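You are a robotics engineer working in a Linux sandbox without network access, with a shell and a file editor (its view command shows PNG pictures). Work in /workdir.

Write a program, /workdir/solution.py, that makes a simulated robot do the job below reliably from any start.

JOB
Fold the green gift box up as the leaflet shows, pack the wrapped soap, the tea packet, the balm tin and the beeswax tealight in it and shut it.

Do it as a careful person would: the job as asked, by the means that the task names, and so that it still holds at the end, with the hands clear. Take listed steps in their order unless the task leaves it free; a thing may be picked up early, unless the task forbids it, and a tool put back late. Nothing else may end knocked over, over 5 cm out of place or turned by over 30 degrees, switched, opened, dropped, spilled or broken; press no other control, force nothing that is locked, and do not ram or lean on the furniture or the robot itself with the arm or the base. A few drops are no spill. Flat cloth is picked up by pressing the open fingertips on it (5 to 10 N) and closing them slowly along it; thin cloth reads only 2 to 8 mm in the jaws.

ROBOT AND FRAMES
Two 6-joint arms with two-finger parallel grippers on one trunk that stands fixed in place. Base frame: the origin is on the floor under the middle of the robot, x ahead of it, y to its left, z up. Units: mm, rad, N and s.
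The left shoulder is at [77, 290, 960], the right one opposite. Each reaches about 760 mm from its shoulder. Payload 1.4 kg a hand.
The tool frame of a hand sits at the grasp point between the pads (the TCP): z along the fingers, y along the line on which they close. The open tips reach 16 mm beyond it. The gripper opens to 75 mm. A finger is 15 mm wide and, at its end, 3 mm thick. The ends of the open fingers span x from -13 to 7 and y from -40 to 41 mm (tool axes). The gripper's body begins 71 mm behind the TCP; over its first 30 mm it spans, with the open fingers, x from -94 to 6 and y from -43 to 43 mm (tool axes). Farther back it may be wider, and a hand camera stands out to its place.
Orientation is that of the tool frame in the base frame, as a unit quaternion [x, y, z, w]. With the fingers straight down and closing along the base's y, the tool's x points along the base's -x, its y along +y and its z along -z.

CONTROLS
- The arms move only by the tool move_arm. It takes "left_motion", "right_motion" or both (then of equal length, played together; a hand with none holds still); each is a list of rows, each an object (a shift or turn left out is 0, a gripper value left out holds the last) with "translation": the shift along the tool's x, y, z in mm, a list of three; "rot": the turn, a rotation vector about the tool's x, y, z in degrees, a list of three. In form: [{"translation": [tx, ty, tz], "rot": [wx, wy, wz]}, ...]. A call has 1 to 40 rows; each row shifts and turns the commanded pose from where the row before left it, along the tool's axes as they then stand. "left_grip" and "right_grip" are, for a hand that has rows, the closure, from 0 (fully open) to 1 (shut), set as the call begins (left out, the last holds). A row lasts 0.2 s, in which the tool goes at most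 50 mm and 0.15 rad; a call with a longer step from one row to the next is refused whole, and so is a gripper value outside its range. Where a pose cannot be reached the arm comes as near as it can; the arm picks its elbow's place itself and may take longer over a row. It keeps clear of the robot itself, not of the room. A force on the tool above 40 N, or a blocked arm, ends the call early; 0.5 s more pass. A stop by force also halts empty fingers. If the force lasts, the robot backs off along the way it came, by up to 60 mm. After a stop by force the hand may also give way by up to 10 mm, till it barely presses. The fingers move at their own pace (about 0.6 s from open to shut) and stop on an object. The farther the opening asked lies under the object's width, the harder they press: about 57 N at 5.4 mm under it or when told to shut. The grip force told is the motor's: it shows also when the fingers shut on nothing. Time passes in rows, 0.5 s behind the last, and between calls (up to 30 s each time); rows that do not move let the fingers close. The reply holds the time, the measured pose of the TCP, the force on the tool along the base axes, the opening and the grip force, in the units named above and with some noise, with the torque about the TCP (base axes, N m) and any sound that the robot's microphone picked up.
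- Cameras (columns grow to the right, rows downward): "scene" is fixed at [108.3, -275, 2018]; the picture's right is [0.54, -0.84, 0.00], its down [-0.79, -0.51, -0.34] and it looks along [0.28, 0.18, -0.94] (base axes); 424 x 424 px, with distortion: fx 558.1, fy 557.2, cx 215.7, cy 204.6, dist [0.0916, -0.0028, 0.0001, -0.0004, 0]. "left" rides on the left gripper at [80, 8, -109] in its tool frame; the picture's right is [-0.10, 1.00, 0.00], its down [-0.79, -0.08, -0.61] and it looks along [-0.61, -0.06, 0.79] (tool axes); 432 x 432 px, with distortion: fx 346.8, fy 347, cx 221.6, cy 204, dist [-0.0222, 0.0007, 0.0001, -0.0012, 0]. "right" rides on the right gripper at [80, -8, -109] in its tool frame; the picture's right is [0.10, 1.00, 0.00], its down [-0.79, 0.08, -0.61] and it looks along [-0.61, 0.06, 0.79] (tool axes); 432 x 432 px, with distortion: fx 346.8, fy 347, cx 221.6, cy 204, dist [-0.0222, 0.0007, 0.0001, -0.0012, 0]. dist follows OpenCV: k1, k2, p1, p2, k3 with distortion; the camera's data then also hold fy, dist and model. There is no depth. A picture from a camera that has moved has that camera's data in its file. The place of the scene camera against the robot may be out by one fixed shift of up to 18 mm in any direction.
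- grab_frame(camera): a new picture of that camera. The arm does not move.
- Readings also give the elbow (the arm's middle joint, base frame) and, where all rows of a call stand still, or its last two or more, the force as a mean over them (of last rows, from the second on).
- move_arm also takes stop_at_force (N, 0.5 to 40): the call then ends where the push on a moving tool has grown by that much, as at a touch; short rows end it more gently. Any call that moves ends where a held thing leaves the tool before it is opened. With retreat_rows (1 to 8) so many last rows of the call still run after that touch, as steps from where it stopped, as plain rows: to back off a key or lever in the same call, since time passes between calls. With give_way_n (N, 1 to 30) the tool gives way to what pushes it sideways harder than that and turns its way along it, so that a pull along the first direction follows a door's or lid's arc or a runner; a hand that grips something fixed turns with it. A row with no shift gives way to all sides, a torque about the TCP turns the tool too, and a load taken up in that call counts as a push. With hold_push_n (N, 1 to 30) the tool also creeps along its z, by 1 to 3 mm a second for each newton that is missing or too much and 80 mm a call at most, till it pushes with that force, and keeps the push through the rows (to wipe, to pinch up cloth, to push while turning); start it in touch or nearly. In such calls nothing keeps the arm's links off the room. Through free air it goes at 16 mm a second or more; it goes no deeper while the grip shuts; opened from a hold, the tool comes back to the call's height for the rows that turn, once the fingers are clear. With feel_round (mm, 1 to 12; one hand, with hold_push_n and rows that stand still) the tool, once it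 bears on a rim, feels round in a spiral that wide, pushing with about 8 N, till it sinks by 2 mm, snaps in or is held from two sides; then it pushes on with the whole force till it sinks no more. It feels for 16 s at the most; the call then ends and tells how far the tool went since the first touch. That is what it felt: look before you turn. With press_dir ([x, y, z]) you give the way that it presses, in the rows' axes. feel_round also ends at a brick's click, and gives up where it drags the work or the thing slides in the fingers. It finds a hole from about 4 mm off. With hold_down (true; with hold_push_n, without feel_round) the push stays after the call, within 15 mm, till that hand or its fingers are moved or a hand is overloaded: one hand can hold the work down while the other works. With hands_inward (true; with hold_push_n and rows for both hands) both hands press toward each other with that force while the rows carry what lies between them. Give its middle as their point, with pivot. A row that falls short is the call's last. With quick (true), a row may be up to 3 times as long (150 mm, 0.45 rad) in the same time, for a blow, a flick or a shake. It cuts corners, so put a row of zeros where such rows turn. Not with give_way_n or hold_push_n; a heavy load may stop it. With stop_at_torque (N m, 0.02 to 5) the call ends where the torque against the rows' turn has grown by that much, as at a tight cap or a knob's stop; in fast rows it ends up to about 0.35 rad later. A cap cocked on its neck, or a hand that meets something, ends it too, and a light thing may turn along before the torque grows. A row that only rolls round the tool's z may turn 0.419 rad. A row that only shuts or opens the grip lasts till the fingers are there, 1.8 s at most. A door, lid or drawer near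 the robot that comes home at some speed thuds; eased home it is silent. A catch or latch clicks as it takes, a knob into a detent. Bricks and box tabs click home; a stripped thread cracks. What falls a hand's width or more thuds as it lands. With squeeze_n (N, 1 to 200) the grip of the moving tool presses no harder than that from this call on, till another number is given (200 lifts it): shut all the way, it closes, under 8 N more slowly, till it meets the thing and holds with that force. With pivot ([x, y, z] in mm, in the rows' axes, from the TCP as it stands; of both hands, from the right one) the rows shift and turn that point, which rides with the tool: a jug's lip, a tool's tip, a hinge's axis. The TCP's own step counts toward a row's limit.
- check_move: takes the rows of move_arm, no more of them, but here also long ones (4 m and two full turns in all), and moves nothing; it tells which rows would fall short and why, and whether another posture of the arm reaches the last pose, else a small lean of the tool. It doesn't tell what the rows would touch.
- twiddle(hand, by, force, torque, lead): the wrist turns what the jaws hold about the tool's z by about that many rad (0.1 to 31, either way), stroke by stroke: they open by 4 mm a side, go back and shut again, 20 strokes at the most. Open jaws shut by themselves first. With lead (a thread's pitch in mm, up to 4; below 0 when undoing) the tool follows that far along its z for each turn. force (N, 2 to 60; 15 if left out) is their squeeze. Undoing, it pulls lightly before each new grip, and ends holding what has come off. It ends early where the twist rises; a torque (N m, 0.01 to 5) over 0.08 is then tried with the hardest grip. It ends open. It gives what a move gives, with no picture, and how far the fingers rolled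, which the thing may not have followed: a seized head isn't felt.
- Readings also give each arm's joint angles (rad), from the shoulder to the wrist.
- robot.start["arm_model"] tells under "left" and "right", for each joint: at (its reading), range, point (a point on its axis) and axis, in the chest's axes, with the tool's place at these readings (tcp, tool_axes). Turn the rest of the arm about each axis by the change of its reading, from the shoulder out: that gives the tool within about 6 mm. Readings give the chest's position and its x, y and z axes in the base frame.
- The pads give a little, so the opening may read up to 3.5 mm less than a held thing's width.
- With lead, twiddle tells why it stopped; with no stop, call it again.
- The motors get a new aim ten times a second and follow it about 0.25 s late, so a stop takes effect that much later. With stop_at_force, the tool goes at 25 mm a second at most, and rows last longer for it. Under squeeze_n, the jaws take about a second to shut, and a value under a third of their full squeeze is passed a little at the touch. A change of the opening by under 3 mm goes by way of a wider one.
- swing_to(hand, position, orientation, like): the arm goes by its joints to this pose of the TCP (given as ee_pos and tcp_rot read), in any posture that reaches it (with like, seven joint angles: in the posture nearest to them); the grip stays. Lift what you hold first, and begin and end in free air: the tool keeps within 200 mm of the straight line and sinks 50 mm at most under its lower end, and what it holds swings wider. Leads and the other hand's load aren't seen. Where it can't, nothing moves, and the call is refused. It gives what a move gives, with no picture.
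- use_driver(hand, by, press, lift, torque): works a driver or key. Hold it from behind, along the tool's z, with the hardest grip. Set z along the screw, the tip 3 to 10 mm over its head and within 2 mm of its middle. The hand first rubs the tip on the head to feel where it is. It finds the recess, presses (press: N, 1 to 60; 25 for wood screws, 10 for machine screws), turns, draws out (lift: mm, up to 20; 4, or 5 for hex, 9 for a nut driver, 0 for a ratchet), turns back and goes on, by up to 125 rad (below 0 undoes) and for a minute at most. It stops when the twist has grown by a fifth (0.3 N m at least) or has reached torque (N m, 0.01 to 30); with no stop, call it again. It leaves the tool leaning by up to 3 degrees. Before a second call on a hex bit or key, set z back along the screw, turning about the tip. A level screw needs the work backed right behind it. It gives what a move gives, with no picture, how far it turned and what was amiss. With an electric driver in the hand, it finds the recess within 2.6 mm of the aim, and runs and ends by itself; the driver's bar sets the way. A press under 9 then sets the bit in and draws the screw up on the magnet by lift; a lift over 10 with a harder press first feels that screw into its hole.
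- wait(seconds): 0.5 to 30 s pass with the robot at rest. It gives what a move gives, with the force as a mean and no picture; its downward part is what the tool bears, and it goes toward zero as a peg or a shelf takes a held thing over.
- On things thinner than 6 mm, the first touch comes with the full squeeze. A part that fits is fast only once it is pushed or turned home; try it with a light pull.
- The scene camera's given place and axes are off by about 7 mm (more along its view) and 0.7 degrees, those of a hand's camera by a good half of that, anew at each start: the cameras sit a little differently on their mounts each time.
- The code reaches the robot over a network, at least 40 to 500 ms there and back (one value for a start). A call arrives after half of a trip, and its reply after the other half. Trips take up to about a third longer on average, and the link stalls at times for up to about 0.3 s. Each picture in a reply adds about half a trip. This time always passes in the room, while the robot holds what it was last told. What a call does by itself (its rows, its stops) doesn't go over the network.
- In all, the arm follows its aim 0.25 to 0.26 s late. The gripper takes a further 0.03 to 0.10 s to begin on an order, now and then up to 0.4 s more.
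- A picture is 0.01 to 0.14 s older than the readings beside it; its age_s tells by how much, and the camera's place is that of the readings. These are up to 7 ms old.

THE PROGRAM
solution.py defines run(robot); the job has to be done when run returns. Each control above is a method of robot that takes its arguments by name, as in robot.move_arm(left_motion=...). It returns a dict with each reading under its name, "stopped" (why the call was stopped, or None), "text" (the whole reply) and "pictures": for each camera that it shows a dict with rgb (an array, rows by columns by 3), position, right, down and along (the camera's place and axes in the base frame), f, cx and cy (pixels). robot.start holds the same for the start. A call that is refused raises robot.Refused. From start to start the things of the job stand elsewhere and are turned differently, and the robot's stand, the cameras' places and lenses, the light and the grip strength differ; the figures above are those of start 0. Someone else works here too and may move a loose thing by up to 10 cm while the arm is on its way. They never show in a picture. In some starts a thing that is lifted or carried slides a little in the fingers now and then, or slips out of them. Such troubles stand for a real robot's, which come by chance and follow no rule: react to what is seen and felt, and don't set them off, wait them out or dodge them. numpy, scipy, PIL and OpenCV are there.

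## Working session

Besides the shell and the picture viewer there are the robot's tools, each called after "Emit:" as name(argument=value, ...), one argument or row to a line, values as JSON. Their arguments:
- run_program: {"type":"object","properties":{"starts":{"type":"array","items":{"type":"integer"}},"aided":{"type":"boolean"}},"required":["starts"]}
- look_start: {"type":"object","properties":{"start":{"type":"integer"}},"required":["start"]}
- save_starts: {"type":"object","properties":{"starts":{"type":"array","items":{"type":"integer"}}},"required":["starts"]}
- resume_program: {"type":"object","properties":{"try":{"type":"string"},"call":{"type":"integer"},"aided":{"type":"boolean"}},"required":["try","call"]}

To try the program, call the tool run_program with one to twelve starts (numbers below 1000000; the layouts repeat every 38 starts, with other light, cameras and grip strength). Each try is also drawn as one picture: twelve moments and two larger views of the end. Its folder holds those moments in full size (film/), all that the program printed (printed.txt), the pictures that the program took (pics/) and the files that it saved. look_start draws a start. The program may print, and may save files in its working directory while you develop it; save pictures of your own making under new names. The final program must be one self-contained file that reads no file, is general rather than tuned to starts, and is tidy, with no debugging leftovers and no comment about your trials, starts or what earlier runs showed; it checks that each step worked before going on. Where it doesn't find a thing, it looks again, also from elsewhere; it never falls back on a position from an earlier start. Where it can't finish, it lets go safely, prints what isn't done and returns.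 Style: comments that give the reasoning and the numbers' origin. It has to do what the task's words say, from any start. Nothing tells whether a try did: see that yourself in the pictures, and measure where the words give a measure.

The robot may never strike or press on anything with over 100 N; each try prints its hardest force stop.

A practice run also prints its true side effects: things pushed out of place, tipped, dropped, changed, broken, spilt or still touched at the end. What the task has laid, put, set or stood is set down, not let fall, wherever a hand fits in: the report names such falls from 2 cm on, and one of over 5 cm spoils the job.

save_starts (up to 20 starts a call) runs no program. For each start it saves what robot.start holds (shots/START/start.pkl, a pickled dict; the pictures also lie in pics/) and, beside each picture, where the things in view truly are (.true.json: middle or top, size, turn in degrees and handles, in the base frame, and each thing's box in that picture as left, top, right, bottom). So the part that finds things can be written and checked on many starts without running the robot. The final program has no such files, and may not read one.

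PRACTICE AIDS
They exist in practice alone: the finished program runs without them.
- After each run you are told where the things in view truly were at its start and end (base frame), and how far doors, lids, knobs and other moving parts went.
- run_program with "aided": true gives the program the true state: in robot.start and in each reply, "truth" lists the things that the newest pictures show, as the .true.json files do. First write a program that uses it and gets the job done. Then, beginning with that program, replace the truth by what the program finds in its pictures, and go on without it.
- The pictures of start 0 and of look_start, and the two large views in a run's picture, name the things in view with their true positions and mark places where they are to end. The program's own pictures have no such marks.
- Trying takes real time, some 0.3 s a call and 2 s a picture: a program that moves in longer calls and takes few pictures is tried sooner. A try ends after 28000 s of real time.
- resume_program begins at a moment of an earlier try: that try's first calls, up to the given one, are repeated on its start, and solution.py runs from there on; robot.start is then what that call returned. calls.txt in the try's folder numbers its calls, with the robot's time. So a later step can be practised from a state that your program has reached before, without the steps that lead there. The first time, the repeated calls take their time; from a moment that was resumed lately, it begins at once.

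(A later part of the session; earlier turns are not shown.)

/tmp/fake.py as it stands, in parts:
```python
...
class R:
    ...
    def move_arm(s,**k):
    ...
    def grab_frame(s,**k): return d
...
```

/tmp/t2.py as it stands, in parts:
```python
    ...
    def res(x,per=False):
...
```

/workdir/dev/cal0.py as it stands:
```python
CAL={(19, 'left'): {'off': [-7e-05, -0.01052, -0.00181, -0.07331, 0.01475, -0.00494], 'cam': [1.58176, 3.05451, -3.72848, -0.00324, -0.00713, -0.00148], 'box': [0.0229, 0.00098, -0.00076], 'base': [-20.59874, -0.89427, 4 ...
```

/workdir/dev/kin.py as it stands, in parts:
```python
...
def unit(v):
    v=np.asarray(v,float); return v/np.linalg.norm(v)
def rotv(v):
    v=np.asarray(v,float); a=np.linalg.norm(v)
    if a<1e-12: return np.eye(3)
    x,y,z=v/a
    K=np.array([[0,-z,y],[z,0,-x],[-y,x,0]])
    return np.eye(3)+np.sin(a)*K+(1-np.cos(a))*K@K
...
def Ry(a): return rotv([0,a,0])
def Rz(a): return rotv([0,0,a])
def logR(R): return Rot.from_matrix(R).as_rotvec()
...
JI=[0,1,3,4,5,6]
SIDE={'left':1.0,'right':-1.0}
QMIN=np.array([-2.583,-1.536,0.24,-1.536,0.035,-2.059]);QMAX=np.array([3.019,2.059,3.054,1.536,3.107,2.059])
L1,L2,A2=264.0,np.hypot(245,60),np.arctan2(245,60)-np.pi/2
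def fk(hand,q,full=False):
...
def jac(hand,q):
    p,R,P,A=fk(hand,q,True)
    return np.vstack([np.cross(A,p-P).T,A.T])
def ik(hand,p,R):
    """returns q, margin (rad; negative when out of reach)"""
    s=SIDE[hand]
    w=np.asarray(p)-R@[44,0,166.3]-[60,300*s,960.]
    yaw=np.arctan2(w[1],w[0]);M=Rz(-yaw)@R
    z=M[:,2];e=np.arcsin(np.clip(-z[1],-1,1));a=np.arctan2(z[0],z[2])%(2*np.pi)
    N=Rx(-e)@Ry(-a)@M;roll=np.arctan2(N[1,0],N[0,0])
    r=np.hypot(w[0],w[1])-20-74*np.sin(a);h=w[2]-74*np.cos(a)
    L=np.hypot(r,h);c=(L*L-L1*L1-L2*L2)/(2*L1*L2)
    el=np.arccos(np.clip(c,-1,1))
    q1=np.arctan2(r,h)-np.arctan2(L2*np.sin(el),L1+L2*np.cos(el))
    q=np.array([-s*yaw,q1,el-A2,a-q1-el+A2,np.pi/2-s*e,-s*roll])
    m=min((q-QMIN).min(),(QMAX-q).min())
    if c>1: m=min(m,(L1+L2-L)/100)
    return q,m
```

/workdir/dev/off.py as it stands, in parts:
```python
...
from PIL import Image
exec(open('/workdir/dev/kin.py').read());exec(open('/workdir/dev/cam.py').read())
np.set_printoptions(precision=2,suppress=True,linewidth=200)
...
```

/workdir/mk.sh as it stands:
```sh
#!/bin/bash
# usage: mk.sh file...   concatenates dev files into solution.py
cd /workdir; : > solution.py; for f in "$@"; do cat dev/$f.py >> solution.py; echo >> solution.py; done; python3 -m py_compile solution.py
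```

```bash
cd /workdir; cat > dev/model.py <<'E'
EZ=np.array([0,0,1.]);TABLE=730.
def _mirror(poly): return [(-x,y) for x,y in poly[::-1]]
def _sym(half): return half+_mirror(half)
# name: parent, a point of the crease, way out from it, outline (flat blank)
PANELS={'base':(None,None,None,_sym([(86.4,-69),(86.4,69)])),
 'front':('base',(0,-69),(0,-1),_sym([(88,-118),(88,-69)])),
 'top':('front',(0,-118),(0,-1),_sym([(84.7,-124.8),(84.7,-118)])),
 'inner':('top',(0,-124.8),(0,-1),_sym([(82.5,-173.3),(84.7,-124.8)])),
 'back':('base',(0,69),(0,1),_sym([(87,69),(87,118)])),
 'lid':('back',(0,118),(0,1),_sym([(84,118),(84,246)])),
 'flap':('lid',(0,246),(0,1),_sym([(77.5,246),(67,287.5)]))}
for _s,_n in((1,'+'),(-1,'-')):
    _f=(lambda p:p) if _s>0 else _mirror
    PANELS['side'+_n]=('base',(86.4*_s,0),(_s,0),_f([(86.4,-65.7),(136,-65.7),(136,65.7),(86.4,65.7)]))
    PANELS['fear'+_n]=('side'+_n,(86.4*_s,-65.7),(0,-1),_f([(91,-125.2),(124.5,-125.2),(134.5,-104.5),(134.5,-65.7),(91,-65.7)]))
    PANELS['bear'+_n]=('side'+_n,(86.4*_s,65.7),(0,1),_f([(91,65.7),(134.5,65.7),(134.5,102.5),(125,122),(91,122)]))
    PANELS['wing'+_n]=('lid',(82*_s,195),(_s,0),_f([(82,125),(92,128),(107,140),(118,157),(124,169.5),(124,224),(82,238.5)]))
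def _cloud(poly,step=14):
    poly=np.array(poly,np.float32);P=[]
    for a,b in zip(poly,np.roll(poly,-1,0)):
        n=int(np.ceil(np.linalg.norm(b-a)/step));P+=[a+(b-a)*k/n for k in range(n)]
    lo,hi=poly.min(0),poly.max(0)
    P+=[(x,y) for x in np.arange(lo[0]+step,hi[0],step*1.3) for y in np.arange(lo[1]+step,hi[1],step*1.3) if cv2.pointPolygonTest(poly,(float(x),float(y)),False)>0]
    return np.c_[np.array(P),np.full(len(P),1.5)]
CLOUD={n:_cloud(v[3]) for n,v in PANELS.items()}
TRUE={'left side':'side-','right side':'side+','left front ear':'fear-','right front ear':'fear+','left back ear':'bear-','right back ear':'bear+','front wall':'front','wall top':'top','inner wall':'inner','back wall':'back','lid':'lid','lid flap':'flap','left lid wing':'wing-','right lid wing':'wing+'}
class Box:
    def __init__(s,xy,yaw,ang=None):
        s.place(xy,yaw);s.ang={n:0. for n in PANELS};s.ang.update(ang or {})
    def place(s,xy,yaw): s.p=np.array([xy[0],xy[1],TABLE]);s.yaw=yaw;s.R=Rz(yaw*D)
    def bent(s,ang): return Box(s.p,s.yaw,{**s.ang,**ang})
    def at(s,*v): return s.p+s.R@np.array(v,float)
    def frame(s,n):
        par,c,u,_=PANELS[n]
        if par is None: return s.R,s.p
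        R,t=s.frame(par);c=np.array([*c,1.5]);Q=rotv(np.cross([*u,0],EZ)*s.ang[n]*D)
        return R@Q,t+R@(c-Q@c)
    def crease(s,n):
        """point on the crease, way out and way up of the panel lying unfolded"""
        par,c,u,_=PANELS[n];R,t=s.frame(par)
        return t+R@[*c,1.5],R@[*u,0],R[:,2]
    def cloud(s,skip=()):
        out=[]
        for n in PANELS:
            if n not in skip: R,t=s.frame(n);out.append(CLOUD[n]@R.T+t)
        return np.vstack(out)
E
cat > dev/rig.py <<'E'
import pickle
from scipy.spatial.distance import cdist
np.set_printoptions(precision=1,suppress=True,linewidth=200)
HANDS=('left','right');OTHER={'left':'right','right':'left'}
SAG=np.array([0,.04,0,.3,.2,0])*D;BL=np.array([.24,.08,.05,.05,.08,.09])*D;FR=np.array([8,22,18,15,16,16])*1e-3
KP=np.array([80,80,80,10,10,10.]);TIP=np.array([0,0,16.])
CAMP={'right':np.array([80,-8,-109.]),'left':np.array([80,8,-109.])}
class Trouble(Exception): pass
def grav(h,q):
    p,R,P,A=fk(h,q,True)
    ms=[(1.47,(P[1]+P[2])/2,1),(0.98,(P[2]+P[3])/2,2),(0.47,(P[3]+P[4])/2,3),(0.4,P[4]+R[:,2]*20,4),(0.75,P[4]+R@[5,0,80],5)]
    return np.array([sum(m*9.81e-3*((c[0]-P[j][0])*A[j][1]-(c[1]-P[j][1])*A[j][0]) for m,c,k in ms if k>=j) for j in range(6)])
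def _hand_balls(op,s):
    L=[]
    def seg(a,b,n,r0,r1=None):
        for t in np.linspace(0,1,n): L.append(np.r_[np.array(a)*(1-t)+np.array(b)*t,r0+((r1 or r0)-r0)*t])
    for k in(1,-1):
        seg((0,k*(op/2+2),11),(-3,k*(op/2+5),-45),6,5,11)
        seg((-12,k*(op/2+3),2),(-80,k*(op/2+10),-58),7,5,14)
        seg((-12,k*44,-72),(-76,k*44,-72),4,18)
    seg((-12,0,-72),(-76,0,-72),4,20)
    seg((-44,0,-100),(-44,0,-166),4,32)
    seg((80,8*s,-109),(80,8*s,-109),1,20)
    seg((60,6*s,-107),(0,0,-105),4,10)
    return np.array(L)
_HB={}
def balls(h,q,op=0):
    key=(h,int(op/5+.5)*5)
    if key not in _HB: _HB[key]=_hand_balls(key[1],SIDE[h])
    p,R,P,A=fk(h,q[:6],True);H=_HB[key].copy();H[:,:3]=H[:,:3]@R.T+p
    t=np.linspace(0,1,7)[:,None]
    return np.vstack([H,np.c_[P[4]+(P[3]-P[4])*t[::3],[34]*3],np.c_[P[3]+(P[2]-P[3])*t,[36]*7]])
FAR=np.r_[_hand_balls(0,1)[:,2]<-15,[True]*10]
def gap(a,b): return (cdist(a[:,:3],b[:,:3])-a[:,3:]-b[:,3]).min()
def cloud_gap(a,c): return (cdist(a[:,:3],c).min(1)-a[:,3]).min()
def body_gap(a):
    e=np.maximum(np.c_[a[:,0]-160,np.abs(a[:,1])-420,a[:,2]-860],0)
    return (np.linalg.norm(e,axis=1)-a[:,3]).min()
def down(pitch=0,yaw=0,roll=0): return Rz(yaw*D)@Ry(np.pi-pitch*D)@Rz(roll*D)
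def tipat(t,R,off=TIP,F=None):
    off=np.asarray(off,float)
    return (np.asarray(t,float)-R@off,R)+(() if F is None else (np.asarray(F,float),off))
class Arm:
    def __init__(s,h,r,cal=None):
        s.h=h;s.off=np.zeros(6);s.base=np.zeros(6);s.cam=np.zeros(6)
        if cal: s.off,s.base,s.cam=[np.array(cal[k]) for k in('off','base','cam')]
        s.o=np.array([60,300*SIDE[h],960.]);s.read(r);s.qc=s.q.copy();s.qd=s.q.copy();s.dir=np.zeros(6);s.bias=np.zeros(6)
    def read(s,r):
        s.pr=np.array(r[s.h+'_ee_pos']);s.Rr=Rot.from_quat(r[s.h+'_tcp_rot']).as_matrix()
        s.q=np.array(r[s.h+'_joint angles'])[JI];s.op=r[s.h+'_opening'];s.F=np.array(r[s.h+'_force']);s.M=np.array(r[s.h+'_torque'])
    def true(s,q,lag=0):
        p,R=fk(s.h,q+s.off+SAG*grav(s.h,q)+BL*lag);B=rotv(s.base[3:])
        return s.o+B@(p-s.o)+s.base[:3],B@R
    def rough(s,p,R,*_):
        B=rotv(s.base[3:]);q,m=ik(s.h,s.o+(np.asarray(p,float)-s.o-s.base[:3])@B,B.T@R)
        return q,min(m,(q-s.off-QMIN).min(),(QMAX-q+s.off).min())
    def motor(s,p,R):
        q,m=s.rough(p,R);q=q-s.off
        return q-SAG*grav(s.h,q),m
    def world(s,q,op=None):
        a=balls(s.h,q,s.op if op is None else op);a[:,:3]=s.o+(a[:,:3]-s.o)@rotv(s.base[3:]).T+s.base[:3];return a
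    def now(s): return s.world(s.q+s.off)
    def pose(s): return s.true(s.q,np.clip((s.q-s.qc)/(0.6*FR),-1,1))
    def aim(s): return s.true(s.qd)
    def target(s,p,R,F=None,off=TIP):
        q,m=s.motor(p,R)
        if m<0.03: raise Trouble('%s arm cannot reach %s (%.2f)'%(s.h,p,m))
        push=np.zeros(6)
        if F is not None:
            J=jac(s.h,q);push=(J[:3].T@F+J[3:].T@np.cross(R@off,F))/1000/KP
            push/=max(1,np.linalg.norm(J[:3]@push)/92,np.linalg.norm(J[3:]@push)/0.28)
        return np.r_[q,push]
    def rows(s,qs):
        out=[]
        for qd in qs:
            push=qd[6:] if len(qd)>6 else np.zeros(6);qd=qd[:6]
            s.dir=np.clip(s.dir+(qd-s.qd)/0.002,-1,1);s.qd=qd
            qc=np.clip(qd+(FR+BL)*s.dir+s.bias+push,QMIN+0.03,QMAX-0.03)
            p0,R0=fk(s.h,s.qc);p,R=fk(s.h,qc);w=logR(R0.T@R)
            f=max(1,np.linalg.norm(p-p0)/49,np.linalg.norm(w)/0.147)
            if f>1: qc=s.qc+(qc-s.qc)/f*0.98;p,R=fk(s.h,qc);w=logR(R0.T@R)
            out.append({'translation':(R0.T@(p-p0)).tolist(),'rot':(w/D).tolist()});s.qc=qc
        return out
class Rig:
    def __init__(s,robot,start=None):
        s.robot=robot;s.r=s.last=robot.start;s.log=[];s.n=0;s.box=None
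        s.arm={h:Arm(h,s.r,CAL.get((start,h))) for h in HANDS}
        s.home={h:s.arm[h].rough([290,330*SIDE[h],960],down(5,0))[0] for h in HANDS}
        if RESUME:
            for h,v in RESUME['arms'].items(): s.arm[h].qc,s.arm[h].qd,s.arm[h].dir,s.arm[h].bias=map(np.array,v)
            s.box=Box(*RESUME['box']);s.n=RESUME['n']
    def take(s,r,tag=''):
        s.n+=1;s.last=r
        if 'left_ee_pos' in r:
            s.r=r
            for a in s.arm.values(): a.read(r)
        s.log.append(dict(n=s.n,tag=tag,r={k:v for k,v in r.items() if k!='pictures'},pics=r.get('pictures'),qc={h:a.qc for h,a in s.arm.items()},pose={h:a.pose() for h,a in s.arm.items()},
            arms={h:[v.tolist() for v in(a.qc,a.qd,a.dir,a.bias)] for h,a in s.arm.items()},box=s.box and (s.box.p.tolist(),s.box.yaw,dict(s.box.ang))))
        return r
    def playq(s,paths,grip=None,**kw):
        n=max(len(v) for v in paths.values());paths={h:v+[v[-1]]*(n-len(v)) for h,v in paths.items()}
        for i in range(0,n,40):
            a={h+'_motion':s.arm[h].rows(v[i:i+40]) for h,v in paths.items()}
            if i==0: a.update({h+'_grip':g for h,g in(grip or {}).items()})
            r=s.take(s.robot.move_arm(**a,**kw),'move')
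            if 'out of reach' in r['text']: raise Trouble([x for x in r['text'].split('\n') if 'out of reach' in x][0])
            if r['stopped']:
                print(s.n,'STOPPED',r['stopped'])
                for h in paths:
                    a=s.arm[h];a.qc=ik(h,a.pr,a.Rr)[0];a.qd=a.qc.copy();a.dir[:]=0;a.bias[:]=0
                return False
        return True
    def play(s,h,poses,g=None,**kw): return s.playq({h:[s.arm[h].target(*w) for w in poses]},None if g is None else {h:g},**kw)
    def line(s,h,p,R=None,step=25,start=None):
        p0,R0=start or s.arm[h].aim();R=R0 if R is None else R;p=np.array(p,float);w=logR(R0.T@R)
        n=int(max(1,np.ceil(np.linalg.norm(p-p0)/step),np.ceil(np.linalg.norm(w)/0.1)))
        return [(p0+(p-p0)*k/n,R0@rotv(w*k/n)) for k in range(1,n+1)]
    def go(s,h,p,R=None,step=25,g=None,**kw): return s.play(h,s.line(h,p,R,step),g,**kw)
    def jrows(s,h,q0,q1):
        F=[fk(h,q0+(q1-q0)*k) for k in np.linspace(0,1,9)]
        n=int(np.ceil(max(max(np.linalg.norm(a[0]-b[0])/40,np.linalg.norm(logR(a[1].T@b[1]))/0.125) for a,b in zip(F,F[1:]))*8+1e-6))
        return [q0+(q1-q0)*k/(n+.4) for k in range(1,n+1)]+[q0+(q1-q0)*(n+.3)/(n+.4),q1]
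    def room(s,h,qs,op,cloud=None,other=None,tips=False):
        """least clearance (mm, beyond what is needed) along joint readings qs"""
        m=99
        for q in qs:
            a=s.arm[h].world(q,op);m=min(m,body_gap(a)-12)
            if other is not None: m=min(m,gap(a,other)-30)
            if not tips: a=a[FAR]
            m=min(m,(a[:,2]-a[:,3]).min()-TABLE-3)
            if cloud is not None: m=min(m,cloud_gap(a,cloud)-2)
        return m
    def rate(s,h,poses,op,cloud=None,other=None,floor=-99):
        qs=[];m=99
        for w in poses:
            q,x=s.arm[h].rough(*w);qs.append(q);m=min(m,(x-0.08)*120)
            if m<min(0,floor) or m<-5: return m-50
        return min(m,s.room(h,qs,op,cloud,other))
    def travel(s,h,p=None,R=None,g=None):
        A=s.arm[h];q0=A.qd+A.off;q1=s.home[h] if p is None else A.target(p,R)[:6]+A.off
        cloud=s.box and s.box.cloud();other=s.arm[OTHER[h]].now();op=max(A.op,0 if g is None else 75*(1-g))
        def up(q,dz):
            p,R=fk(h,q);v=A.o-p;v[2]=0
            for back in(0,30,60,100):
                u,m=ik(h,p+EZ*dz+unit(v)*back,R)
                if m>0.08: return u
            return q
        best=None
        for via in([],[up(q0,70),up(q1,70)],[up(q0,140),up(q1,140)],[up(q0,90),s.home[h],up(q1,90)],[s.home[h]]):
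            Q=[q0]+via+[q1];qs=[a+(b-a)*k for a,b in zip(Q,Q[1:]) for k in np.linspace(0,1,2+int(np.abs(b-a).max()/0.1))]
            ends=min(s.room(h,[q0,q1],op,cloud,other,True),15);m=s.room(h,qs,op,cloud,other,True)
            if best is None or m>best[0]+2: best=(m,Q)
            if m>=ends-2: break
        m,Q=best;A.bias[:]=0
        if m<0: print('travel',h,'tight %.0f'%m)
        Q=[A.qd]+[q-A.off for q in Q[1:]]
        return s.playq({h:[q for a,b in zip(Q,Q[1:]) for q in s.jrows(h,a,b)]},None if g is None else {h:g})
    def settle(s,h,w,tol=1.5,its=3,gain=0.8):
        a=s.arm[h];t=a.target(*w);q=t[:6]
        for it in range(its):
            pp,RR=a.pose();e=q-a.motor(pp,RR)[0]
            if np.linalg.norm(pp+RR@TIP-w[0]-w[1]@TIP)<tol and np.linalg.norm(logR(RR.T@w[1]))<0.015: break
            big=np.abs(e)>0.003;new=np.where(big,np.sign(e),a.dir)
            lead=a.qc-a.q-t[6:];load=np.where(np.abs(lead)>FR,lead-FR*np.sign(lead),0)
            qc=np.where(big,a.q+t[6:]+load+e*gain+FR*new,a.qc)
            a.dir=new;a.qd=q;a.bias=qc-q-t[6:]-(FR+BL)*new
            if not s.playq({h:[t]*2}): break
    def grab(s,c): return s.take(s.robot.grab_frame(camera=c),'grab '+c)
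    def save(s): pickle.dump(s.log,open('log.pkl','wb'))
    def T(s): return {TRUE.get(n,n):t for t in s.last['truth'] for n in[t['name'].replace('green gift box ','')]}
    def angs(s,*names):
        T=s.T();return ' '.join('%s %s'%(n,T[n]['now']) for n in (names or PANELS) if n in T and (names or abs(T[n]['now'])>1.5))
    def know(s,*cams):
        for c in cams or ('scene',):
            s.grab(c);T=s.T();b=T.get('green gift box')
            if b: s.box.place(b['centre'],b['yaw'])
            s.box.ang.update({n:T[n]['now'] for n in PANELS if n in T})
        print(s.n,'box',s.box.p[:2],s.box.yaw,b and b['tilt'],' '.join('%s %.0f'%(n,a) for n,a in s.box.ang.items() if abs(a)>1.5))
E
cat > res.py <<'E'
import sys,pickle
if len(sys.argv)<2: open('/workdir/dev/res.py','w').write('RESUME=None\n');sys.exit()
L=pickle.load(open(f'/workdir/runs/{sys.argv[1]}/log.pkl','rb'));n=int(sys.argv[2])
i=[k for k,l in enumerate(L) if l['n']==n][0];l=L[i]
open('/workdir/dev/res.py','w').write('RESUME=%r\n'%dict(n=n,arms=l['arms'],box=(l['box'][0],float(l['box'][1]),{k:float(v) for k,v in l['box'][2].items()})))
pickle.dump(l['r'],open('/tmp/resume.pkl','wb'));print(l['tag'],l['box'])
E
python3 res.py; head -3 runs/026_start19/calls.txt; python3 - <<'E'
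import pickle
L=pickle.load(open('/workdir/runs/026_start19/log.pkl','rb'))
print([l['tag'] for l in L[:4]]);print(L[3]['r']['truth'][:3])
E
```

```text
1 1.7 s move_arm
2 5.5 s move_arm
3 5.8 s grab_frame
['move', 'move', 'grab right', 'move']
[{'name': 'green gift box', 'centre': [396.0, -121.0, 731.0], 'size': [173.0, 138.0, 3.0], 'yaw': 9.0, 'tilt': 0, 'foot_top_z': [730.0, 733.0]}, {'name': 'wrapped soap', 'centre': [287.0, 224.0, 739.0], 'size': [60.0, 40.0, 18.0], 'yaw': -91.0, 'tilt': 0, 'foot_top_z': [730.0, 748.0]}, {'name': 'green gift box inside', 'top': [395.0, -120.0, 733.0], 'size': [146.0, 101.0], 'yaw': 9.0}]
```

```bash
cd /workdir; python3 - <<'E'
s=open('dev/rig.py').read()
s=s.replace("""        for q in qs:
            a=s.arm[h].world(q,op)""","""        for q,cloud in zip(qs,cloud if isinstance(cloud,list) else [cloud]*len(qs)):
            a=s.arm[h].world(q,op)""")
open('dev/rig.py','w').write(s)
E
cat > dev/skills.py <<'E'
LEN={'side':49.6,'wing':42,'flap':41.5,'inne':48.5}
def straddle(u,sg,lean,tilt):
    """tool pointing down and closing along u; lean turns it about u, tilt lifts the finger on the +u side"""
    return rotv(np.cross(u,EZ)*tilt*D)@rotv(u*lean*D)@np.column_stack([np.cross(sg*u,-EZ),sg*u,-EZ])
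def corner(R): return -5*np.clip(R[2,0]/0.1,-1,1)
def spots(name): return {'side':(0,-35,35),'wing':(0,),'flap':(0,-35,35),'inne':(0,)}[name[:4]]
class Bridge:
    def __init__(s,b,name,hands=HANDS):
        s.b,s.name=b,name;s.L=LEN[name[:4]];c,s.u,_=b.box.crease(name);s.k=np.cross(s.u,EZ)
        s.op=75 if s.L>45 else 68;s.d=s.op+1.5-s.L*np.cos(b.box.ang[name]*D)-4.5;best=[];cloud=b.box.cloud()
        for s.h in hands:
            for e in spots(name):
                s.H=c+s.k*e;s.H[2]=TABLE
                for s.sg in(1,-1):
                    for s.lean in(0,15,-15,25,-25,35,-35):
                        m=b.rate(s.h,[s.W(0),s.W(35,o=55),s.W(0,50)],s.op,cloud)
                        best.append((min(m,20)-abs(s.lean)*0.2-abs(e)*.05,m,s.h,s.H,s.sg,s.lean))
        _,m,s.h,s.H,s.sg,s.lean=max(best,key=lambda v:v[0]);s.A=b.arm[s.h];print('bridge',name,s.h,'margin %.0f'%m,s.sg,s.lean)
    def W(s,tilt,z=0,F=None,o=None):
        R=straddle(s.u,s.sg,s.lean,tilt)
        return tipat(s.H-s.u*s.d+EZ*(3+z),R,[corner(straddle(s.u,s.sg,s.lean,0)),-s.sg*((o or s.op)/2+1.5),16],None if F is None else -EZ*F)
    def r(s,tag):
        b,A=s.b,s.A;p,R=A.pose();f=[p+R@[s.W(0,0,1)[3][0],k*s.sg*A.op/2,16]-s.H for k in(-1,1)]
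        s.M=(A.M+np.cross(p-s.H-f[0],A.F)/1000)@s.k
        print('  %d %s in %.0f/%.0f out %.0f/%.0f tilt %.1f op %.1f M %.2f'%(b.n,tag,f[0]@s.u,f[0][2],f[1]@s.u,f[1][2],np.arcsin(s.sg*R[2,1])/D,A.op,s.M),b.angs(s.name))
    def tilt(s,t,sq=None,g=None,o=None,N=None,rate=3):
        o0,N0=s.o,s.N;s.o=o or s.A.op;s.N=N or N0;n=int(max(3,abs(t-s.t)/rate))
        s.b.play(s.h,[s.W(s.t+(t-s.t)*k,0,N0+(s.N-N0)*k,o0+(s.o-o0)*k) for k in np.arange(1,n+1)/n],g,**({'squeeze_n':sq} if sq else {}));s.t=t
    def run(s,N=24):
        b,h,W,A=s.b,s.h,s.W,s.A;s.N=N;s.t=t0=-np.arcsin(3/s.op)/D-0.3;s.o=s.op;g=1-s.op/75
        if b.room(h,[A.rough(*W(t,z))[0] for t,z in((0,0),(35,0),(0,60))],s.op,None,b.arm[OTHER[h]].now())<15: b.travel(OTHER[h])
        b.travel(h,*W(t0,50),g=g);b.grab(h);b.go(h,*W(t0,8),step=12);b.settle(h,W(t0,6))
        b.play(h,[W(t0,z) for z in(4,2,0,-2,-3)]+[W(t0,0,N*f) for f in(.25,.5,.75,1,1)]);s.r('down')
        for k in range(4):
            if s.M<0.6: break
            s.tilt(s.t+0.5);s.r('rock')
        t0=s.t;ok=False
        for top,sq,n in((16,14,24),(33,11,18)):
            s.tilt(t0,sq,1,o=s.op-6,N=N);s.tilt(t0);s.r('squeezed');s.tilt(top,N=n);s.r('tilted');ok=A.op>s.L-12
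            s.tilt(top,200,g,o=s.op)
            if not ok or top>20: break
            s.tilt(t0,rate=5,N=N)
        b.play(h,[W(s.t,0,s.N*f) for f in(.6,.3,0)]+[W(s.t,z) for z in(10,30,50,70)]);A.bias[:]=0
        return ok
def plan_hold(b,h,points,cloud):
    out=[]
    for cost,t in points:
        w=t-b.arm[h].o;rad=np.arctan2(w[1],w[0])/D
        for pit in(10,25,38,48):
            for da in(0,-30,30,-60,60):
                for roll in(0,45,-45,90,-90):
                    R=down(pit,rad+da,roll);P=[tipat(t,R),tipat(t+EZ*50,R)];m=b.rate(h,P,0,cloud)
                    if m>-5: out.append((m,cost+pit*.15+abs(da)*.03,b.arm[h].world(b.arm[h].rough(*P[0])[0],0),t,R))
    return out
def plan_pair(b,work,points,cloud):
    """work: (cost, hand, poses, opening, clouds, what)"""
    rated=[(b.rate(h,P,op,C),cost,h,P,op,what) for cost,h,P,op,C,what in work];rated=[r for r in rated if r[0]>-5]
    rated.sort(key=lambda r:r[1]-min(r[0],15));holds={};best=None
    for m,cost,h,P,op,what in rated[:24]:
        if best and min(m,15)-cost<best[0]: break
        o=OTHER[h]
        if o not in holds: holds[o]=plan_hold(b,o,points,cloud)
        sweep=np.vstack([b.arm[h].world(b.arm[h].rough(*w)[0],op) for w in P])
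        for mh,ch,a,t,R in holds[o]:
            if best and min(m,mh,15)-cost-ch<best[0]: continue
            g=gap(a,sweep)-30;v=min(m,mh,g,15)-cost-ch
            if best is None or v>best[0]: best=(v,(m,mh,g),h,what,t,R)
    if best is None: raise Trouble('no way to reach')
    print('pair',best[2],np.array(best[1]),best[3],(best[4]-b.box.p)@b.box.R,'pitch %.0f'%(np.arccos(-best[5][2,2])/D))
    return best[2:]
def press(b,h,t,R,N=16):
    A=b.arm[h];off=[corner(R),0,16];W=lambda z,F=None:tipat(t+EZ*z,R,off,F)
    if b.room(h,[A.rough(*W(z))[0] for z in(0,50)],0,None,b.arm[OTHER[h]].now())<10: b.travel(OTHER[h])
    b.travel(h,*W(50),g=1)
    b.play(h,[W(z) for z in(38,26,16,10,6,3,0,-2)]+[W(0,-EZ*N*f) for f in(.25,.5,.75,1)]);A.held=W,N
def unpress(b,h):
    W,N=b.arm[h].held;b.play(h,[W(0,-EZ*N*f) for f in(.6,.3,0)]+[W(z) for z in(10,30,50,70)])
def hold_points(B,name):
    if name[:4] in('wing','flap'): P=[(0,0,150),(2,0,95),(4,0,30),(4,0,-30)]
    elif name[:4]=='side': P=[(0,0,40),(0,0,-40),(1,0,95),(1,0,-95),(4,0,150)]
    else: P=[(0,0,10),(0,0,95),(0,0,-95),(0,0,170),(1,0,220)]
    return [(c,B.at(x,y,3)) for c,x,y in P]
def overfold(b,name,end=148):
    B=b.box;L=LEN[name[:4]];c,u,_=B.crease(name);k=np.cross(u,EZ);t0=B.ang[name];r=L-11
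    def tip(th):
        if th<=60: return np.array([L*np.cos(th*D)+2,max(L*np.sin(th*D)-14,5)])
        a=th-2.5-12*max(0,(90-th)/30);return r*np.array([np.cos(a*D),np.sin(a*D)])
    def W(v,o,F=None):
        e,sg,lean,tilt=o;R=straddle(u,sg,lean,tilt)
        return tipat(c+k*e+u*v[0]+EZ*v[1],R,[corner(straddle(u,sg,lean,0)),-sg*2,16],F)
    pre=tip(t0)+[14,0];ths=[t0,max(t0,60),100,end];C=[B.cloud()]*2+[B.bent({name:t}).cloud([name]) for t in ths]
    work=[(abs(lean)*.1+abs(e)*.04+abs(tilt+10)*.2,h,[W(pre+[0,50],o),W(pre,o)]+[W(tip(t),o) for t in ths],0,C,o) for h in HANDS for e in spots(name) for sg in(1,-1) for lean in(0,15,-15,30,-30) for tilt in(-20,-10,0) for o in[(e,sg,lean,tilt)]]
    h,o,t,R=plan_pair(b,work,hold_points(B,name),np.vstack([B.bent({name:t}).cloud() for t in ths]));A=b.arm[h]
    press(b,OTHER[h],t,R);b.travel(h,*W(pre+[0,50],o),g=1);b.grab(h);b.go(h,*W(pre,o),step=12);b.settle(h,W(pre,o),2.5)
    def push(th):
        M=0.9*L/49.6*{'side':.12,'wing':.1,'flap':.14}[name[:4]]*min(max(th-t0,0),0.48*th,62)*D
        return W(tip(th),o,(-u*np.sin(th*D)+EZ*np.cos(th*D))*M/r*1000)
    th=t0;b.go(h,*W(tip(t0),o),step=5)
    for goal in(65,100,130,end):
        if goal<=th: continue
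        b.play(h,[push(x) for x in np.linspace(th,goal,2+int((goal-th)/7))[1:]]);th=goal;b.settle(h,push(th),1.5 if th==end else 4,3 if th==end else 1)
        p,R=A.pose();v=p+R@push(th)[3]-c;print('  %d aim'%b.n,tip(th),'tip %.0f %.0f'%(v@u,v[2]),b.angs(name))
    A.bias[:]=0;b.play(h,[W(tip(x),o) for x in np.arange(end-5,70,-10)]+[W(tip(70)+[6,z],o) for z in(20,45)]);unpress(b,OTHER[h])
def ear(b,name,end=148):
    B=b.box;side='side'+name[-1];a0=B.ang[name];r=32;y=-65.7-r if name[0]=='f' else 65.7+r;x=SIDE['left' if name[-1]=='+' else 'right']*(134.5-17)
    def W(al,o,z=0,sd=90):
        R,t=B.bent({name:al,side:sd}).frame(name);up=R[:,0]*np.sign(x);n=R[:,2]*o[0]
        return tipat(t+R@[x,y,1.5]+EZ*z,rotv(R[:,2]*o[1]*D)@np.column_stack([np.cross(n,-up),n,-up]))
    als=[a0,45,100,end];C=[B.bent({name:a,side:90}).cloud([name,side]) for a in[a0]+als]
    work=[(abs(lean)*.3,h,[W(a0,o,45)]+[W(a,o) for a in als],10,C,o) for h in HANDS for sg in(1,-1) for lean in(0,10,-10,20,-20) for o in[(sg,lean)]]
    h,o,t,R=plan_pair(b,work,hold_points(B,name),np.vstack(C));A=b.arm[h];s0=B.ang[side]
    press(b,OTHER[h],t,R);b.travel(h,*W(a0,o,45,s0),g=0.5);b.grab(h);b.settle(h,W(a0,o,35,s0),3);b.go(h,*W(a0,o,0,s0),step=10);b.settle(h,W(a0,o,0,s0),2.5)
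    b.play(h,[W(a0,o,0,s0+(90-s0)*f) for f in(0,0,0,0,.5,1)],1,squeeze_n=200);print('  pinch',A.op,b.angs(name,side));al=a0
    for goal in(45,100,end):
        b.play(h,[W(a,o) for a in np.linspace(al,goal,2+int((goal-al)/7))[1:]]);al=goal;b.settle(h,W(al,o),3,2 if al==end else 1)
        p,R=A.pose();print('  %d'%b.n,goal,(p-W(al,o)[0])@B.R,logR(R@W(al,o)[1].T)/D,b.angs(name,side))
    b.play(h,[W(a,o) for a in np.arange(end-7,84,-7)]);b.play(h,[W(88,o)]*3+[W(88,o,z) for z in(10,25,45,60)],0.7);unpress(b,OTHER[h])
E
cat > dev/f1.py <<'E'
def job(b):
    b.box=Box([396,-121],9.1)
    for n in('side+','side-'):
        for k in range(3):
            Bridge(b,n).run();b.know()
            if b.box.ang[n]>18: break
        overfold(b,n);b.know()
    for n in('fear+','fear-','bear+','bear-'):
        ear(b,n);b.know()
def run(robot):
    b=Rig(robot,19)
    try: job(b)
    except Trouble as e: print('TROUBLE',e)
    finally: b.save()
E
cat > /tmp/fake.py <<'E'
# dry run: checks reach and clearances only
import sys,pickle,glob,json,time
import numpy as np
from scipy.spatial.transform import Rotation as Rot
src=open('/workdir/solution.py').read();G={};exec(src,G)
st=int(sys.argv[1]);d=pickle.load(open(f'/workdir/shots/{st}/start.pkl','rb'))
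if G.get('RESUME'): d=pickle.load(open('/tmp/resume.pkl','rb'))
d['truth']=[];d['stopped']=None;d['text']=''
P={h:G['fk'](h,np.array(G['RESUME']['arms'][h][0]) if G.get('RESUME') else np.array(d[h+'_joint angles'])[G['JI']]) for h in('left','right')};N=[0];rig=[]
class R:
    start=d
    class Refused(Exception): pass
    def move_arm(s,**k):
        N[0]+=1;b=rig[0]
        for h in P:
            if h+'_grip' in k: d[h+'_opening']=max(75*(1-k[h+'_grip']),60 if k.get('squeeze_n',200)<30 else 0)
            if h+'_motion' in k:
                q=b.arm[h].qd;qq=np.zeros(7);qq[G['JI']]=q;d[h+'_joint angles']=qq.tolist();p,Rm=G['fk'](h,q);d[h+'_ee_pos']=p.tolist();d[h+'_tcp_rot']=Rot.from_matrix(Rm).as_quat().tolist()
                for r in k[h+'_motion']: assert np.linalg.norm(r['translation'])<=50 and np.linalg.norm(r['rot'])*G['D']<=0.15
        return d
    def grab_frame(s,**k): return d
    def wait(s,**k): return d
Rig=G['Rig'];i0=Rig.__init__
def init(s,*a,**k): i0(s,*a,**k);rig.append(s)
Rig.__init__=init;Rig.save=lambda s:None;Rig.know=lambda *a:None;Rig.settle=lambda *a,**k:None
def after(f,fn):
    g=G[f]
    def w(b,n=None,*a,**k):
        r=g(b,n,*a,**k) if n else g(b,*a,**k);fn(b.box.ang,n);return r
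    G[f]=w
r0=G['Bridge'].run
def br(s,*a,**k): r0(s,*a,**k);s.b.box.ang[s.name]=25;return True
G['Bridge'].run=br
after('overfold',lambda a,n:a.update({n:86,**({'fear'+n[-1]:-20,'bear'+n[-1]:-20} if n[0]=='s' else {})}));after('ear',lambda a,n:a.update({n:88}))
exec(open('/workdir/dev/fakex.py').read())
t=time.time();G['run'](R());print('calls',N[0],'cpu %.0f'%(time.time()-t))
E
: > dev/fakex.py; ./mk.sh kin cam cal0 res model rig skills f1; python3 /tmp/fake.py 19 | grep -v "^  "
```

```text
bridge side+ right margin 16 -1 15
pair right [-3.1  9.  -0.9] (0, 1, 30, 0) [ 0. 40.  3.] pitch 10
bridge side- right margin 15 1 -25
pair right [16.5 28.8 18. ] (-35, 1, -30, 0) [-0. 95.  3.] pitch 10
pair right [14.8 29.7 22.8] (1, 0) [  0. 170.   3.] pitch 10
pair right [24.2 29.1 30. ] (1, 10) [  0. 170.   3.] pitch 10
TROUBLE no way to reach
calls 73 cpu 13
```

```bash
cd /workdir; cat >> dev/skills.py <<'E'
def drag(b,xy,yaw,N=7):
    B=b.box;dy=(yaw-B.yaw+180)%360-180;d=np.r_[xy,TABLE]-B.p;at=lambda k:Box(B.p+d*k,B.yaw+dy*k);plan={};cloud=B.cloud()
    ends={'left':1,'right':-1} if np.cos(B.yaw*D)>0 else {'left':-1,'right':1}
    for h in HANDS:
        best=None
        for y in((200,170,150) if ends[h]>0 else (-30,-95,0)):
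            for pit in(5,20,35,45):
                for roll in(0,45,-45,90,-90):
                    def W(k,z=0,F=None,y=y,pit=pit,roll=roll,h=h):
                        t=at(k).at(0,y,3+z);w=t-b.arm[h].o;R=down(pit,np.arctan2(w[1],w[0])/D,roll);return tipat(t,R,[corner(R),0,16],F)
                    v=min(b.rate(h,[W(0),W(.5),W(1),W(0,50),W(1,50)],0),15)-pit*.2-abs(roll)*.01
                    if best is None or v>best[0]: best=(v,W,y)
        plan[h]=best[1:]
    for h in HANDS: b.travel(h,*plan[h][0](0,45),g=1)
    both=lambda L:b.playq({h:[b.arm[h].target(*w) for w in L(*plan[h])] for h in HANDS})
    both(lambda W,y:[W(0,z) for z in(34,22,14,8,4,1,-2)]+[W(0,0,-EZ*N*f) for f in(.4,.8,1)])
    n=int(max(np.linalg.norm(at(1).at(0,y,0)-B.at(0,y,0)) for W,y in plan.values())/5)+2
    F=lambda k,y:unit(at(k+.01).at(0,y,0)-at(k).at(0,y,0))*N*0.5-EZ*N
    both(lambda W,y:[W(k,0,F(k,y)) for k in np.arange(n+1)/n])
    both(lambda W,y:[W(1,0,-EZ*N*f) for f in(1,.6,.2)]+[W(1,z) for z in(10,30,55)])
    B.place(xy,yaw)
E
sed -i 's/for tilt in(-20,-10,0) for o/for tilt in(-20,-10,0,8) for o/' dev/skills.py
sed -i 's/    b.box=Box(\[396,-121\],9.1)/    b.box=Box([396,-121],9.1);drag(b,[350,-160],5);b.know()/' dev/f1.py
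./mk.sh kin cam cal0 res model rig skills f1; python3 /tmp/fake.py 19 | grep -v "^  "
```

```text
travel left tight -21
travel right tight -21
bridge side+ right margin 16 -1 15
pair right [18.4 24.6 15. ] (0, -1, 15, 0) [  0. 150.   3.] pitch 10
bridge side- right margin 11 -1 0
TROUBLE no way to reach
calls 43 cpu 7
```

```bash
cd /workdir; sed -i 's/drag(b,\[350,-160\],5)/b.travel("left");b.travel("right");drag(b,[385,-170],10)/' dev/f1.py
./mk.sh kin cam cal0 res model rig skills f1; python3 /tmp/fake.py 19 | grep -v "^  "
```

```text
bridge side+ right margin 16 1 -15
pair right [13.7 15.5 20.2] (0, 1, 0, 0) [-0. 95.  3.] pitch 38
bridge side- right margin 16 1 -15
pair right [11.  27.5 10.8] (-35, -1, 0, 0) [-0. 95.  3.] pitch 10
pair right [ 9.4 10.7 24.4] (1, 10) [-0. 95.  3.] pitch 10
TROUBLE right arm cannot reach [ 452.9 -225.8  838.4] (0.00)
calls 69 cpu 13
```

```bash
cd /workdir; python3 - <<'E'
s=open('dev/kin.py').read()
s=s.replace("    if c>1: m=min(m,(L1+L2-L)/100)\n","    m=min(m,(512-L)/100)\n")
open('dev/kin.py','w').write(s)
s=open('dev/skills.py').read()
s=s.replace("return tipat(t+R@[x,y,1.5]+EZ*z,rotv","t=B.bent({name:al,side:sd}).frame(name);return tipat(t[1]+t[0]@[x,y,1.5]+EZ*z,rotv").replace("R,t=B.bent({name:al,side:sd}).frame(name);up","R,t=B.bent({name:al,side:90}).frame(name);up")
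open('dev/skills.py','w').write(s)
E
python3 -c "
exec(open('/workdir/dev/kin.py').read());e=QMIN[2]+A2;print(np.sqrt(L1**2+L2**2+2*L1*L2*np.cos(e)),A2)"
./mk.sh kin cam cal0 res model rig skills f1; python3 /tmp/fake.py 19 | grep -v "^  "
```

```text
516.2399632264729 -0.2401710078601731
bridge side+ right margin 16 1 -15
pair right [15.4 27.4 16.1] (35, -1, 15, 8) [  0. 150.   3.] pitch 10
bridge side- right margin 16 1 -15
pair right [11.  27.5 10.8] (-35, -1, 0, 0) [-0. 95.  3.] pitch 10
travel right tight -4
pair right [ 9.4 10.7 24.4] (1, 10) [-0. 95.  3.] pitch 10
TROUBLE right arm cannot reach [ 452.9 -225.8  838.4] (0.00)
calls 68 cpu 15
```

```bash
cd /workdir; python3 - <<'E'
s=open('dev/rig.py').read()
s=s.replace("""        if m<0.03: raise Trouble('%s arm cannot reach %s (%.2f)'%(s.h,p,m))
""","""        for k in range(20):
            if m>=0.04: break
            t=p+R@off;R=rotv(unit(np.cross(t-s.o,EZ))*D)@R;p=t-R@off;q,m=s.motor(p,R)
        else: raise Trouble('%s arm cannot reach %s (%.2f)'%(s.h,p,m))
""")
open('dev/rig.py','w').write(s)
s=open('dev/skills.py').read()
s=s.replace("[W(a0,o,45)]+[W(a,o) for a in als],10,C,o)","[W(a0,o,45)]+[W(a,o) for a in als]+[W(88,o,30)],10,C+C[3:4],o)")
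open('dev/skills.py','w').write(s)
E
./mk.sh kin cam cal0 res model rig skills f1; python3 /tmp/fake.py 19 | grep -v "^  "
```

```text
bridge side+ right margin 16 1 -15
pair right [15.4 27.4 16.1] (35, -1, 15, 8) [  0. 150.   3.] pitch 10
bridge side- right margin 16 1 -15
pair right [11.  27.5 10.8] (-35, -1, 0, 0) [-0. 95.  3.] pitch 10
travel right tight -4
pair right [ 1.6 10.7  6.1] (1, 0) [-0. 95.  3.] pitch 10
pair right [36.3 29.1 44.2] (1, 0) [  0. 170.   3.] pitch 10
TROUBLE no way to reach
calls 81 cpu 17
```

```bash
cd /workdir; python3 - <<'E'
s=open('dev/skills.py').read()
i=s.index("def ear(");j=s.index("def drag(")
s=s[:i]+'''def ear(b,name,end=150):
    B=b.box;side='side'+name[-1];a0=B.ang[name];r=44;s0=B.ang[side]
    u=B.R[:,0]*(1 if name[-1]=='+' else -1);v=B.R[:,1]*(-1 if name[0]=='f' else 1);c=B.p+u*86.4+v*65.7;zt=29;sw=128
    def tool(o): 
        R=rotv(EZ*o[0]*D)@rotv(np.cross(u,EZ)*o[1]*D)@rotv(u*o[2]*D)@np.column_stack([-v,np.cross(-EZ,-v),-EZ])
        return R,np.sign(R[:,1]@u)
    def W(al,o,z=0,op=75,x=None,rr=r):
        R,sg=tool(o);d=v*np.cos(al*D)-u*np.sin(al*D);n=-u*np.cos(al*D)-v*np.sin(al*D)
        t=c+d*rr-n*2+EZ*(zt+z)
        if al<90: t=t+u*4*np.cos(al*D)
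        t=t-n*max(0,-(R[:,2]@n)/-R[2,2]*18)
        if x is not None: t=t-u*((t-c)@u+x)
        return tipat(t,R,[5,-sg*op/2,16])
    lean0=(90-s0)*D*40;pre=min(a0,0)-np.degrees((12+lean0)/r)
    als=[a0,45,90,sw];C=[B.bent({name:a}).cloud([name,side]) for a in[a0,a0]+als]
    work=[(abs(yw)*.15+abs(tl)*.25+abs(ln)*.15,h,[W(pre,o,45),W(pre,o)]+[W(a,o) for a in als]+[W(sw,o,40)],75,C+C[-1:],o) for h in HANDS for yw in(0,20,-20) for tl in(0,8,16,-8) for ln in(0,15,-15) for o in[(yw,tl,ln)]]
    h,o,t,R=plan_pair(b,work,hold_points(B,name),np.vstack(C));A=b.arm[h]
    press(b,OTHER[h],t,R);b.travel(h,*W(pre,o,45),g=0);b.grab(h);b.settle(h,W(pre,o,35),3);b.go(h,*W(pre,o),step=10);al=pre
    for goal in(45,90,sw):
        b.play(h,[W(a,o) for a in np.linspace(al,goal,2+int((goal-al)/8))[1:]]);al=goal;b.settle(h,W(al,o),3,2 if al==sw else 1)
        print('  %d'%b.n,goal,(A.pose()[0]-W(al,o)[0])@B.R,b.angs(name,side))
    op=3.2-r*np.cos(sw*D)*np.tan((180-end)*D)+18*np.tan(abs(o[1])*D)*.5;x0=r*np.sin(sw*D)+2
    b.play(h,[W(sw,o,0,75+(op-75)*f,x0+(op-1.5-x0)*f) for f in(.2,.5,.8,1,1)],1-op/75,squeeze_n=200);print('  %d squeezed %.1f'%(b.n,op),A.op,b.angs(name,side));b.grab(h)
    b.play(h,[W(sw,o,0,op+(75-op)*f,op-1.5+(x0-op+1.5)*f) for f in(.2,.5,.8,1)]+[W(a,o) for a in(120,110,100,90,80,70)]+[W(70,o,z) for z in(10,25,45,60)],0);unpress(b,OTHER[h])
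'''+s[j:]
open('dev/skills.py','w').write(s)
E
./mk.sh kin cam cal0 res model rig skills f1; python3 /tmp/fake.py 19 | grep -v "^  "
```

```text
bridge side+ right margin 16 1 -15
pair right [15.4 27.4 16.1] (35, -1, 15, 8) [  0. 150.   3.] pitch 10
bridge side- right margin 16 1 -15
pair right [11.  27.5 10.8] (-35, -1, 0, 0) [-0. 95.  3.] pitch 10
travel right tight -4
pair right [24.8 29.7 35.5] (0, 8, 0) [  0. 170.   3.] pitch 10
pair right [17.7 23.3 20.6] (0, 0, 0) [-0. 95.  3.] pitch 10
pair right [45.7 15.5 19.5] (0, 16, 15) [  0. 220.   3.] pitch 38
pair right [ 3.2 20.3 11.9] (-20, 16, -15) [  0. 220.   3.] pitch 25
calls 98 cpu 18
```

Emit:
run_program(
  starts=[19],
  aided=true,
)

```text
start 19: the program ran to its end; ended at 145 s after 73 calls; force stops 0; side effects: none; picture: runs/027_start19/film.png
truly, at the start (base frame, mm): green gift box middle [396.0, -121.0, 731.0], turned 9.0 degrees; wrapped soap middle [287.0, 224.0, 739.0], turned -91.0 degrees; green gift box inside top [395.0, -120.0, 733.0], turned 9.0 degrees; tea packet middle [340.0, 333.0, 739.0], turned -2.0 degrees; balm tin middle [415.0, 407.0, 739.0], turned -110.0 degrees; beeswax tealight middle [462.0, 180.0, 738.0], turned -125.0 degrees; green gift box left back ear middle [272.0, -47.0, 731.0], turned to 0.0 degrees (shut 90.0, open 0.0); green gift box left lid wing middle [268.0, 46.0, 731.0], turned to 0.0 degrees (shut 90.0, open 0.0); green gift box lid flap middle [354.0, 142.0, 731.0], turned to 0.0 degrees (shut 90.0, open 0.0); green gift box back wall middle [381.0, -29.0, 731.0], turned to -0.0 degrees (shut 90.0, open 0.0); green gift box lid middle [367.0, 59.0, 731.0], turned to -0.0 degrees (shut 90.0, open 0.0); green gift box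 left side middle [286.0, -139.0, 731.0], turned to 0.0 degrees (shut 90.0, open 0.0); green gift box right lid wing middle [466.0, 77.0, 731.0], turned to 0.0 degrees (shut 90.0, open 0.0); green gift box left front ear middle [301.0, -232.0, 731.0], turned to -0.0 degrees (shut 90.0, open 0.0); green gift box right back ear middle [491.0, -12.0, 731.0], turned to 0.0 degrees (shut 90.0, open 0.0); mould tube middle [302.0, 520.0, 772.0], turned -90.0 degrees
truly, at the end (base frame, mm): green gift box middle [309.0, -153.0, 731.0], turned -5.0 degrees; wrapped soap middle [287.0, 224.0, 739.0], turned -91.0 degrees; green gift box inside top [309.0, -151.0, 733.0], turned -5.0 degrees; tea packet middle [340.0, 333.0, 739.0], turned -2.0 degrees; balm tin middle [415.0, 407.0, 739.0], turned -110.0 degrees; beeswax tealight middle [462.0, 180.0, 738.0], turned -125.0 degrees; green gift box left side middle [198.0, -144.0, 732.0], turned to 0.2 degrees (shut 90.0, open 0.0); green gift box left back ear middle [206.0, -51.0, 732.0], turned to 1.3 degrees (shut 90.0, open 0.0); green gift box back wall middle [317.0, -59.0, 731.0], turned to 0.0 degrees (shut 90.0, open 0.0); green gift box left front ear middle [191.0, -238.0, 732.0], turned to 0.3 degrees (shut 90.0, open 0.0); green gift box left lid wing middle [224.0, 40.0, 732.0], turned to 0.1 degrees (shut 90.0, open 0.0); green gift box front wall middle [302.0, -246.0, 732.0], turned to 0.0 degrees (shut 90.0, open 0.0); green gift box lid middle [324.0, 29.0, 732.0], turned to 0.0 degrees (shut 90.0, open 0.0); green gift box wall top middle [299.0, -274.0, 732.0], turned to -0.0 degrees (shut 90.0, open 0.0); green gift box right side middle [419.0, -162.0, 740.0], turned to 19.2 degrees (shut 90.0, open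 0.0); green gift box right back ear middle [426.0, -69.0, 740.0], turned to 1.0 degrees (shut 90.0, open 0.0)
truly, parts that move: green gift box left back ear turns from 90 (shut) to 0 (open) degrees: 0 at the start, 0 to 3.2 on the way, 1.3 at the end; green gift box left lid wing turns from 90 (shut) to 0 (open) degrees: 0 at the start, 0 to 0.1 on the way, 0.1 at the end; green gift box lid flap turns from 90 (shut) to 0 (open) degrees: 0 at the start, 0 to 0.1 on the way, 0.1 at the end; green gift box back wall turns from 90 (shut) to 0 (open) degrees: -0 at the start, -0 to 3.4 on the way, 0 at the end; green gift box lid turns from 90 (shut) to 0 (open) degrees: -0 at the start, -0.1 to 0.7 on the way, 0 at the end; green gift box left side turns from 90 (shut) to 0 (open) degrees: 0 at the start, 0 to 0.2 on the way, 0.2 at the end; green gift box right lid wing turns from 90 (shut) to 0 (open) degrees: 0 at the start, 0 to 0.2 on the way, 0.2 at the end; green gift box left front ear turns from 90 (shut) to 0 (open) degrees: -0 at the start, -0 to 0.3 on the way, 0.3 at the end
8 box [ 389. -161.] 9.0 0 
bridge side+ right margin 16 -1 15
  16 down in -21/3 out 53/-0 tilt -2.4 op 74.1 M 1.48 side+ 0.1
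  17 rock in -20/2 out 54/0 tilt -1.4 op 74.5 M -0.08 side+ 0.1
  19 squeezed in -19/2 out 50/0 tilt -1.6 op 69.2 M -0.00 side+ 0.4
  20 tilted in -14/3 out 43/21 tilt 17.5 op 59.8 M -0.07 side+ 26.1
  24 squeezed in -8/2 out 49/3 tilt 0.5 op 57.2 M -0.01 side+ 8.6
  25 tilted in -15/2 out 14/21 tilt 32.5 op 34.3 M -0.10 side+ 11.5
28 box [ 373. -162.] 8.0 0 side+ 12
bridge side+ right margin 16 1 -15
  35 down in -20/3 out 54/1 tilt -1.8 op 73.9 M 1.56 side+ 11.5
  36 rock in -22/2 out 52/-0 tilt -1.5 op 73.9 M 0.58 side+ 11.5
  38 squeezed in -20/2 out 49/0 tilt -1.2 op 68.9 M 0.07 side+ 11.8
  39 tilted in -12/3 out 42/21 tilt 17.7 op 56.8 M -0.07 side+ 37.1
  43 squeezed in -6/2 out 48/3 tilt 1.5 op 53.9 M 0.02 side+ 15.8
  44 tilted in -18/3 out 19/27 tilt 33.2 op 43.7 M -0.18 side+ 46.4
47 box [ 354. -161.] 6.0 0 side+ 18
pair right [17.1 15.5 20.3] (0, 1, 0, 0) [ 0. 95.  3.] pitch 38
travel left tight -4
49 STOPPED stopped in row 12 (left hand): the arm was blocked (hand on something outside); the commanded pose is now the measured one
  58 aim [23.5 30.6] tip 25 24 side+ 37.3
  60 aim [-5.  38.3] tip -26 30 side+ 19.2
  62 aim [-23.5  30.6] tip -37 24 side+ 19.2
  66 aim [-31.8  21.9] tip -36 22 side+ 19.2
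69 box [ 309. -153.] -5.0 0 side+ 19
bridge side- right margin -23 1 0
travel right tight -21
71 STOPPED stopped in row 24 (right hand): the arm was blocked (hand on the robot's body); the commanded pose is now the measured one
TROUBLE right hand out of reach, approached as far as the arm can: row 1 (row 1: the arm would meet the robot's body; short by 8.0 mm and 0.052 rad)
```

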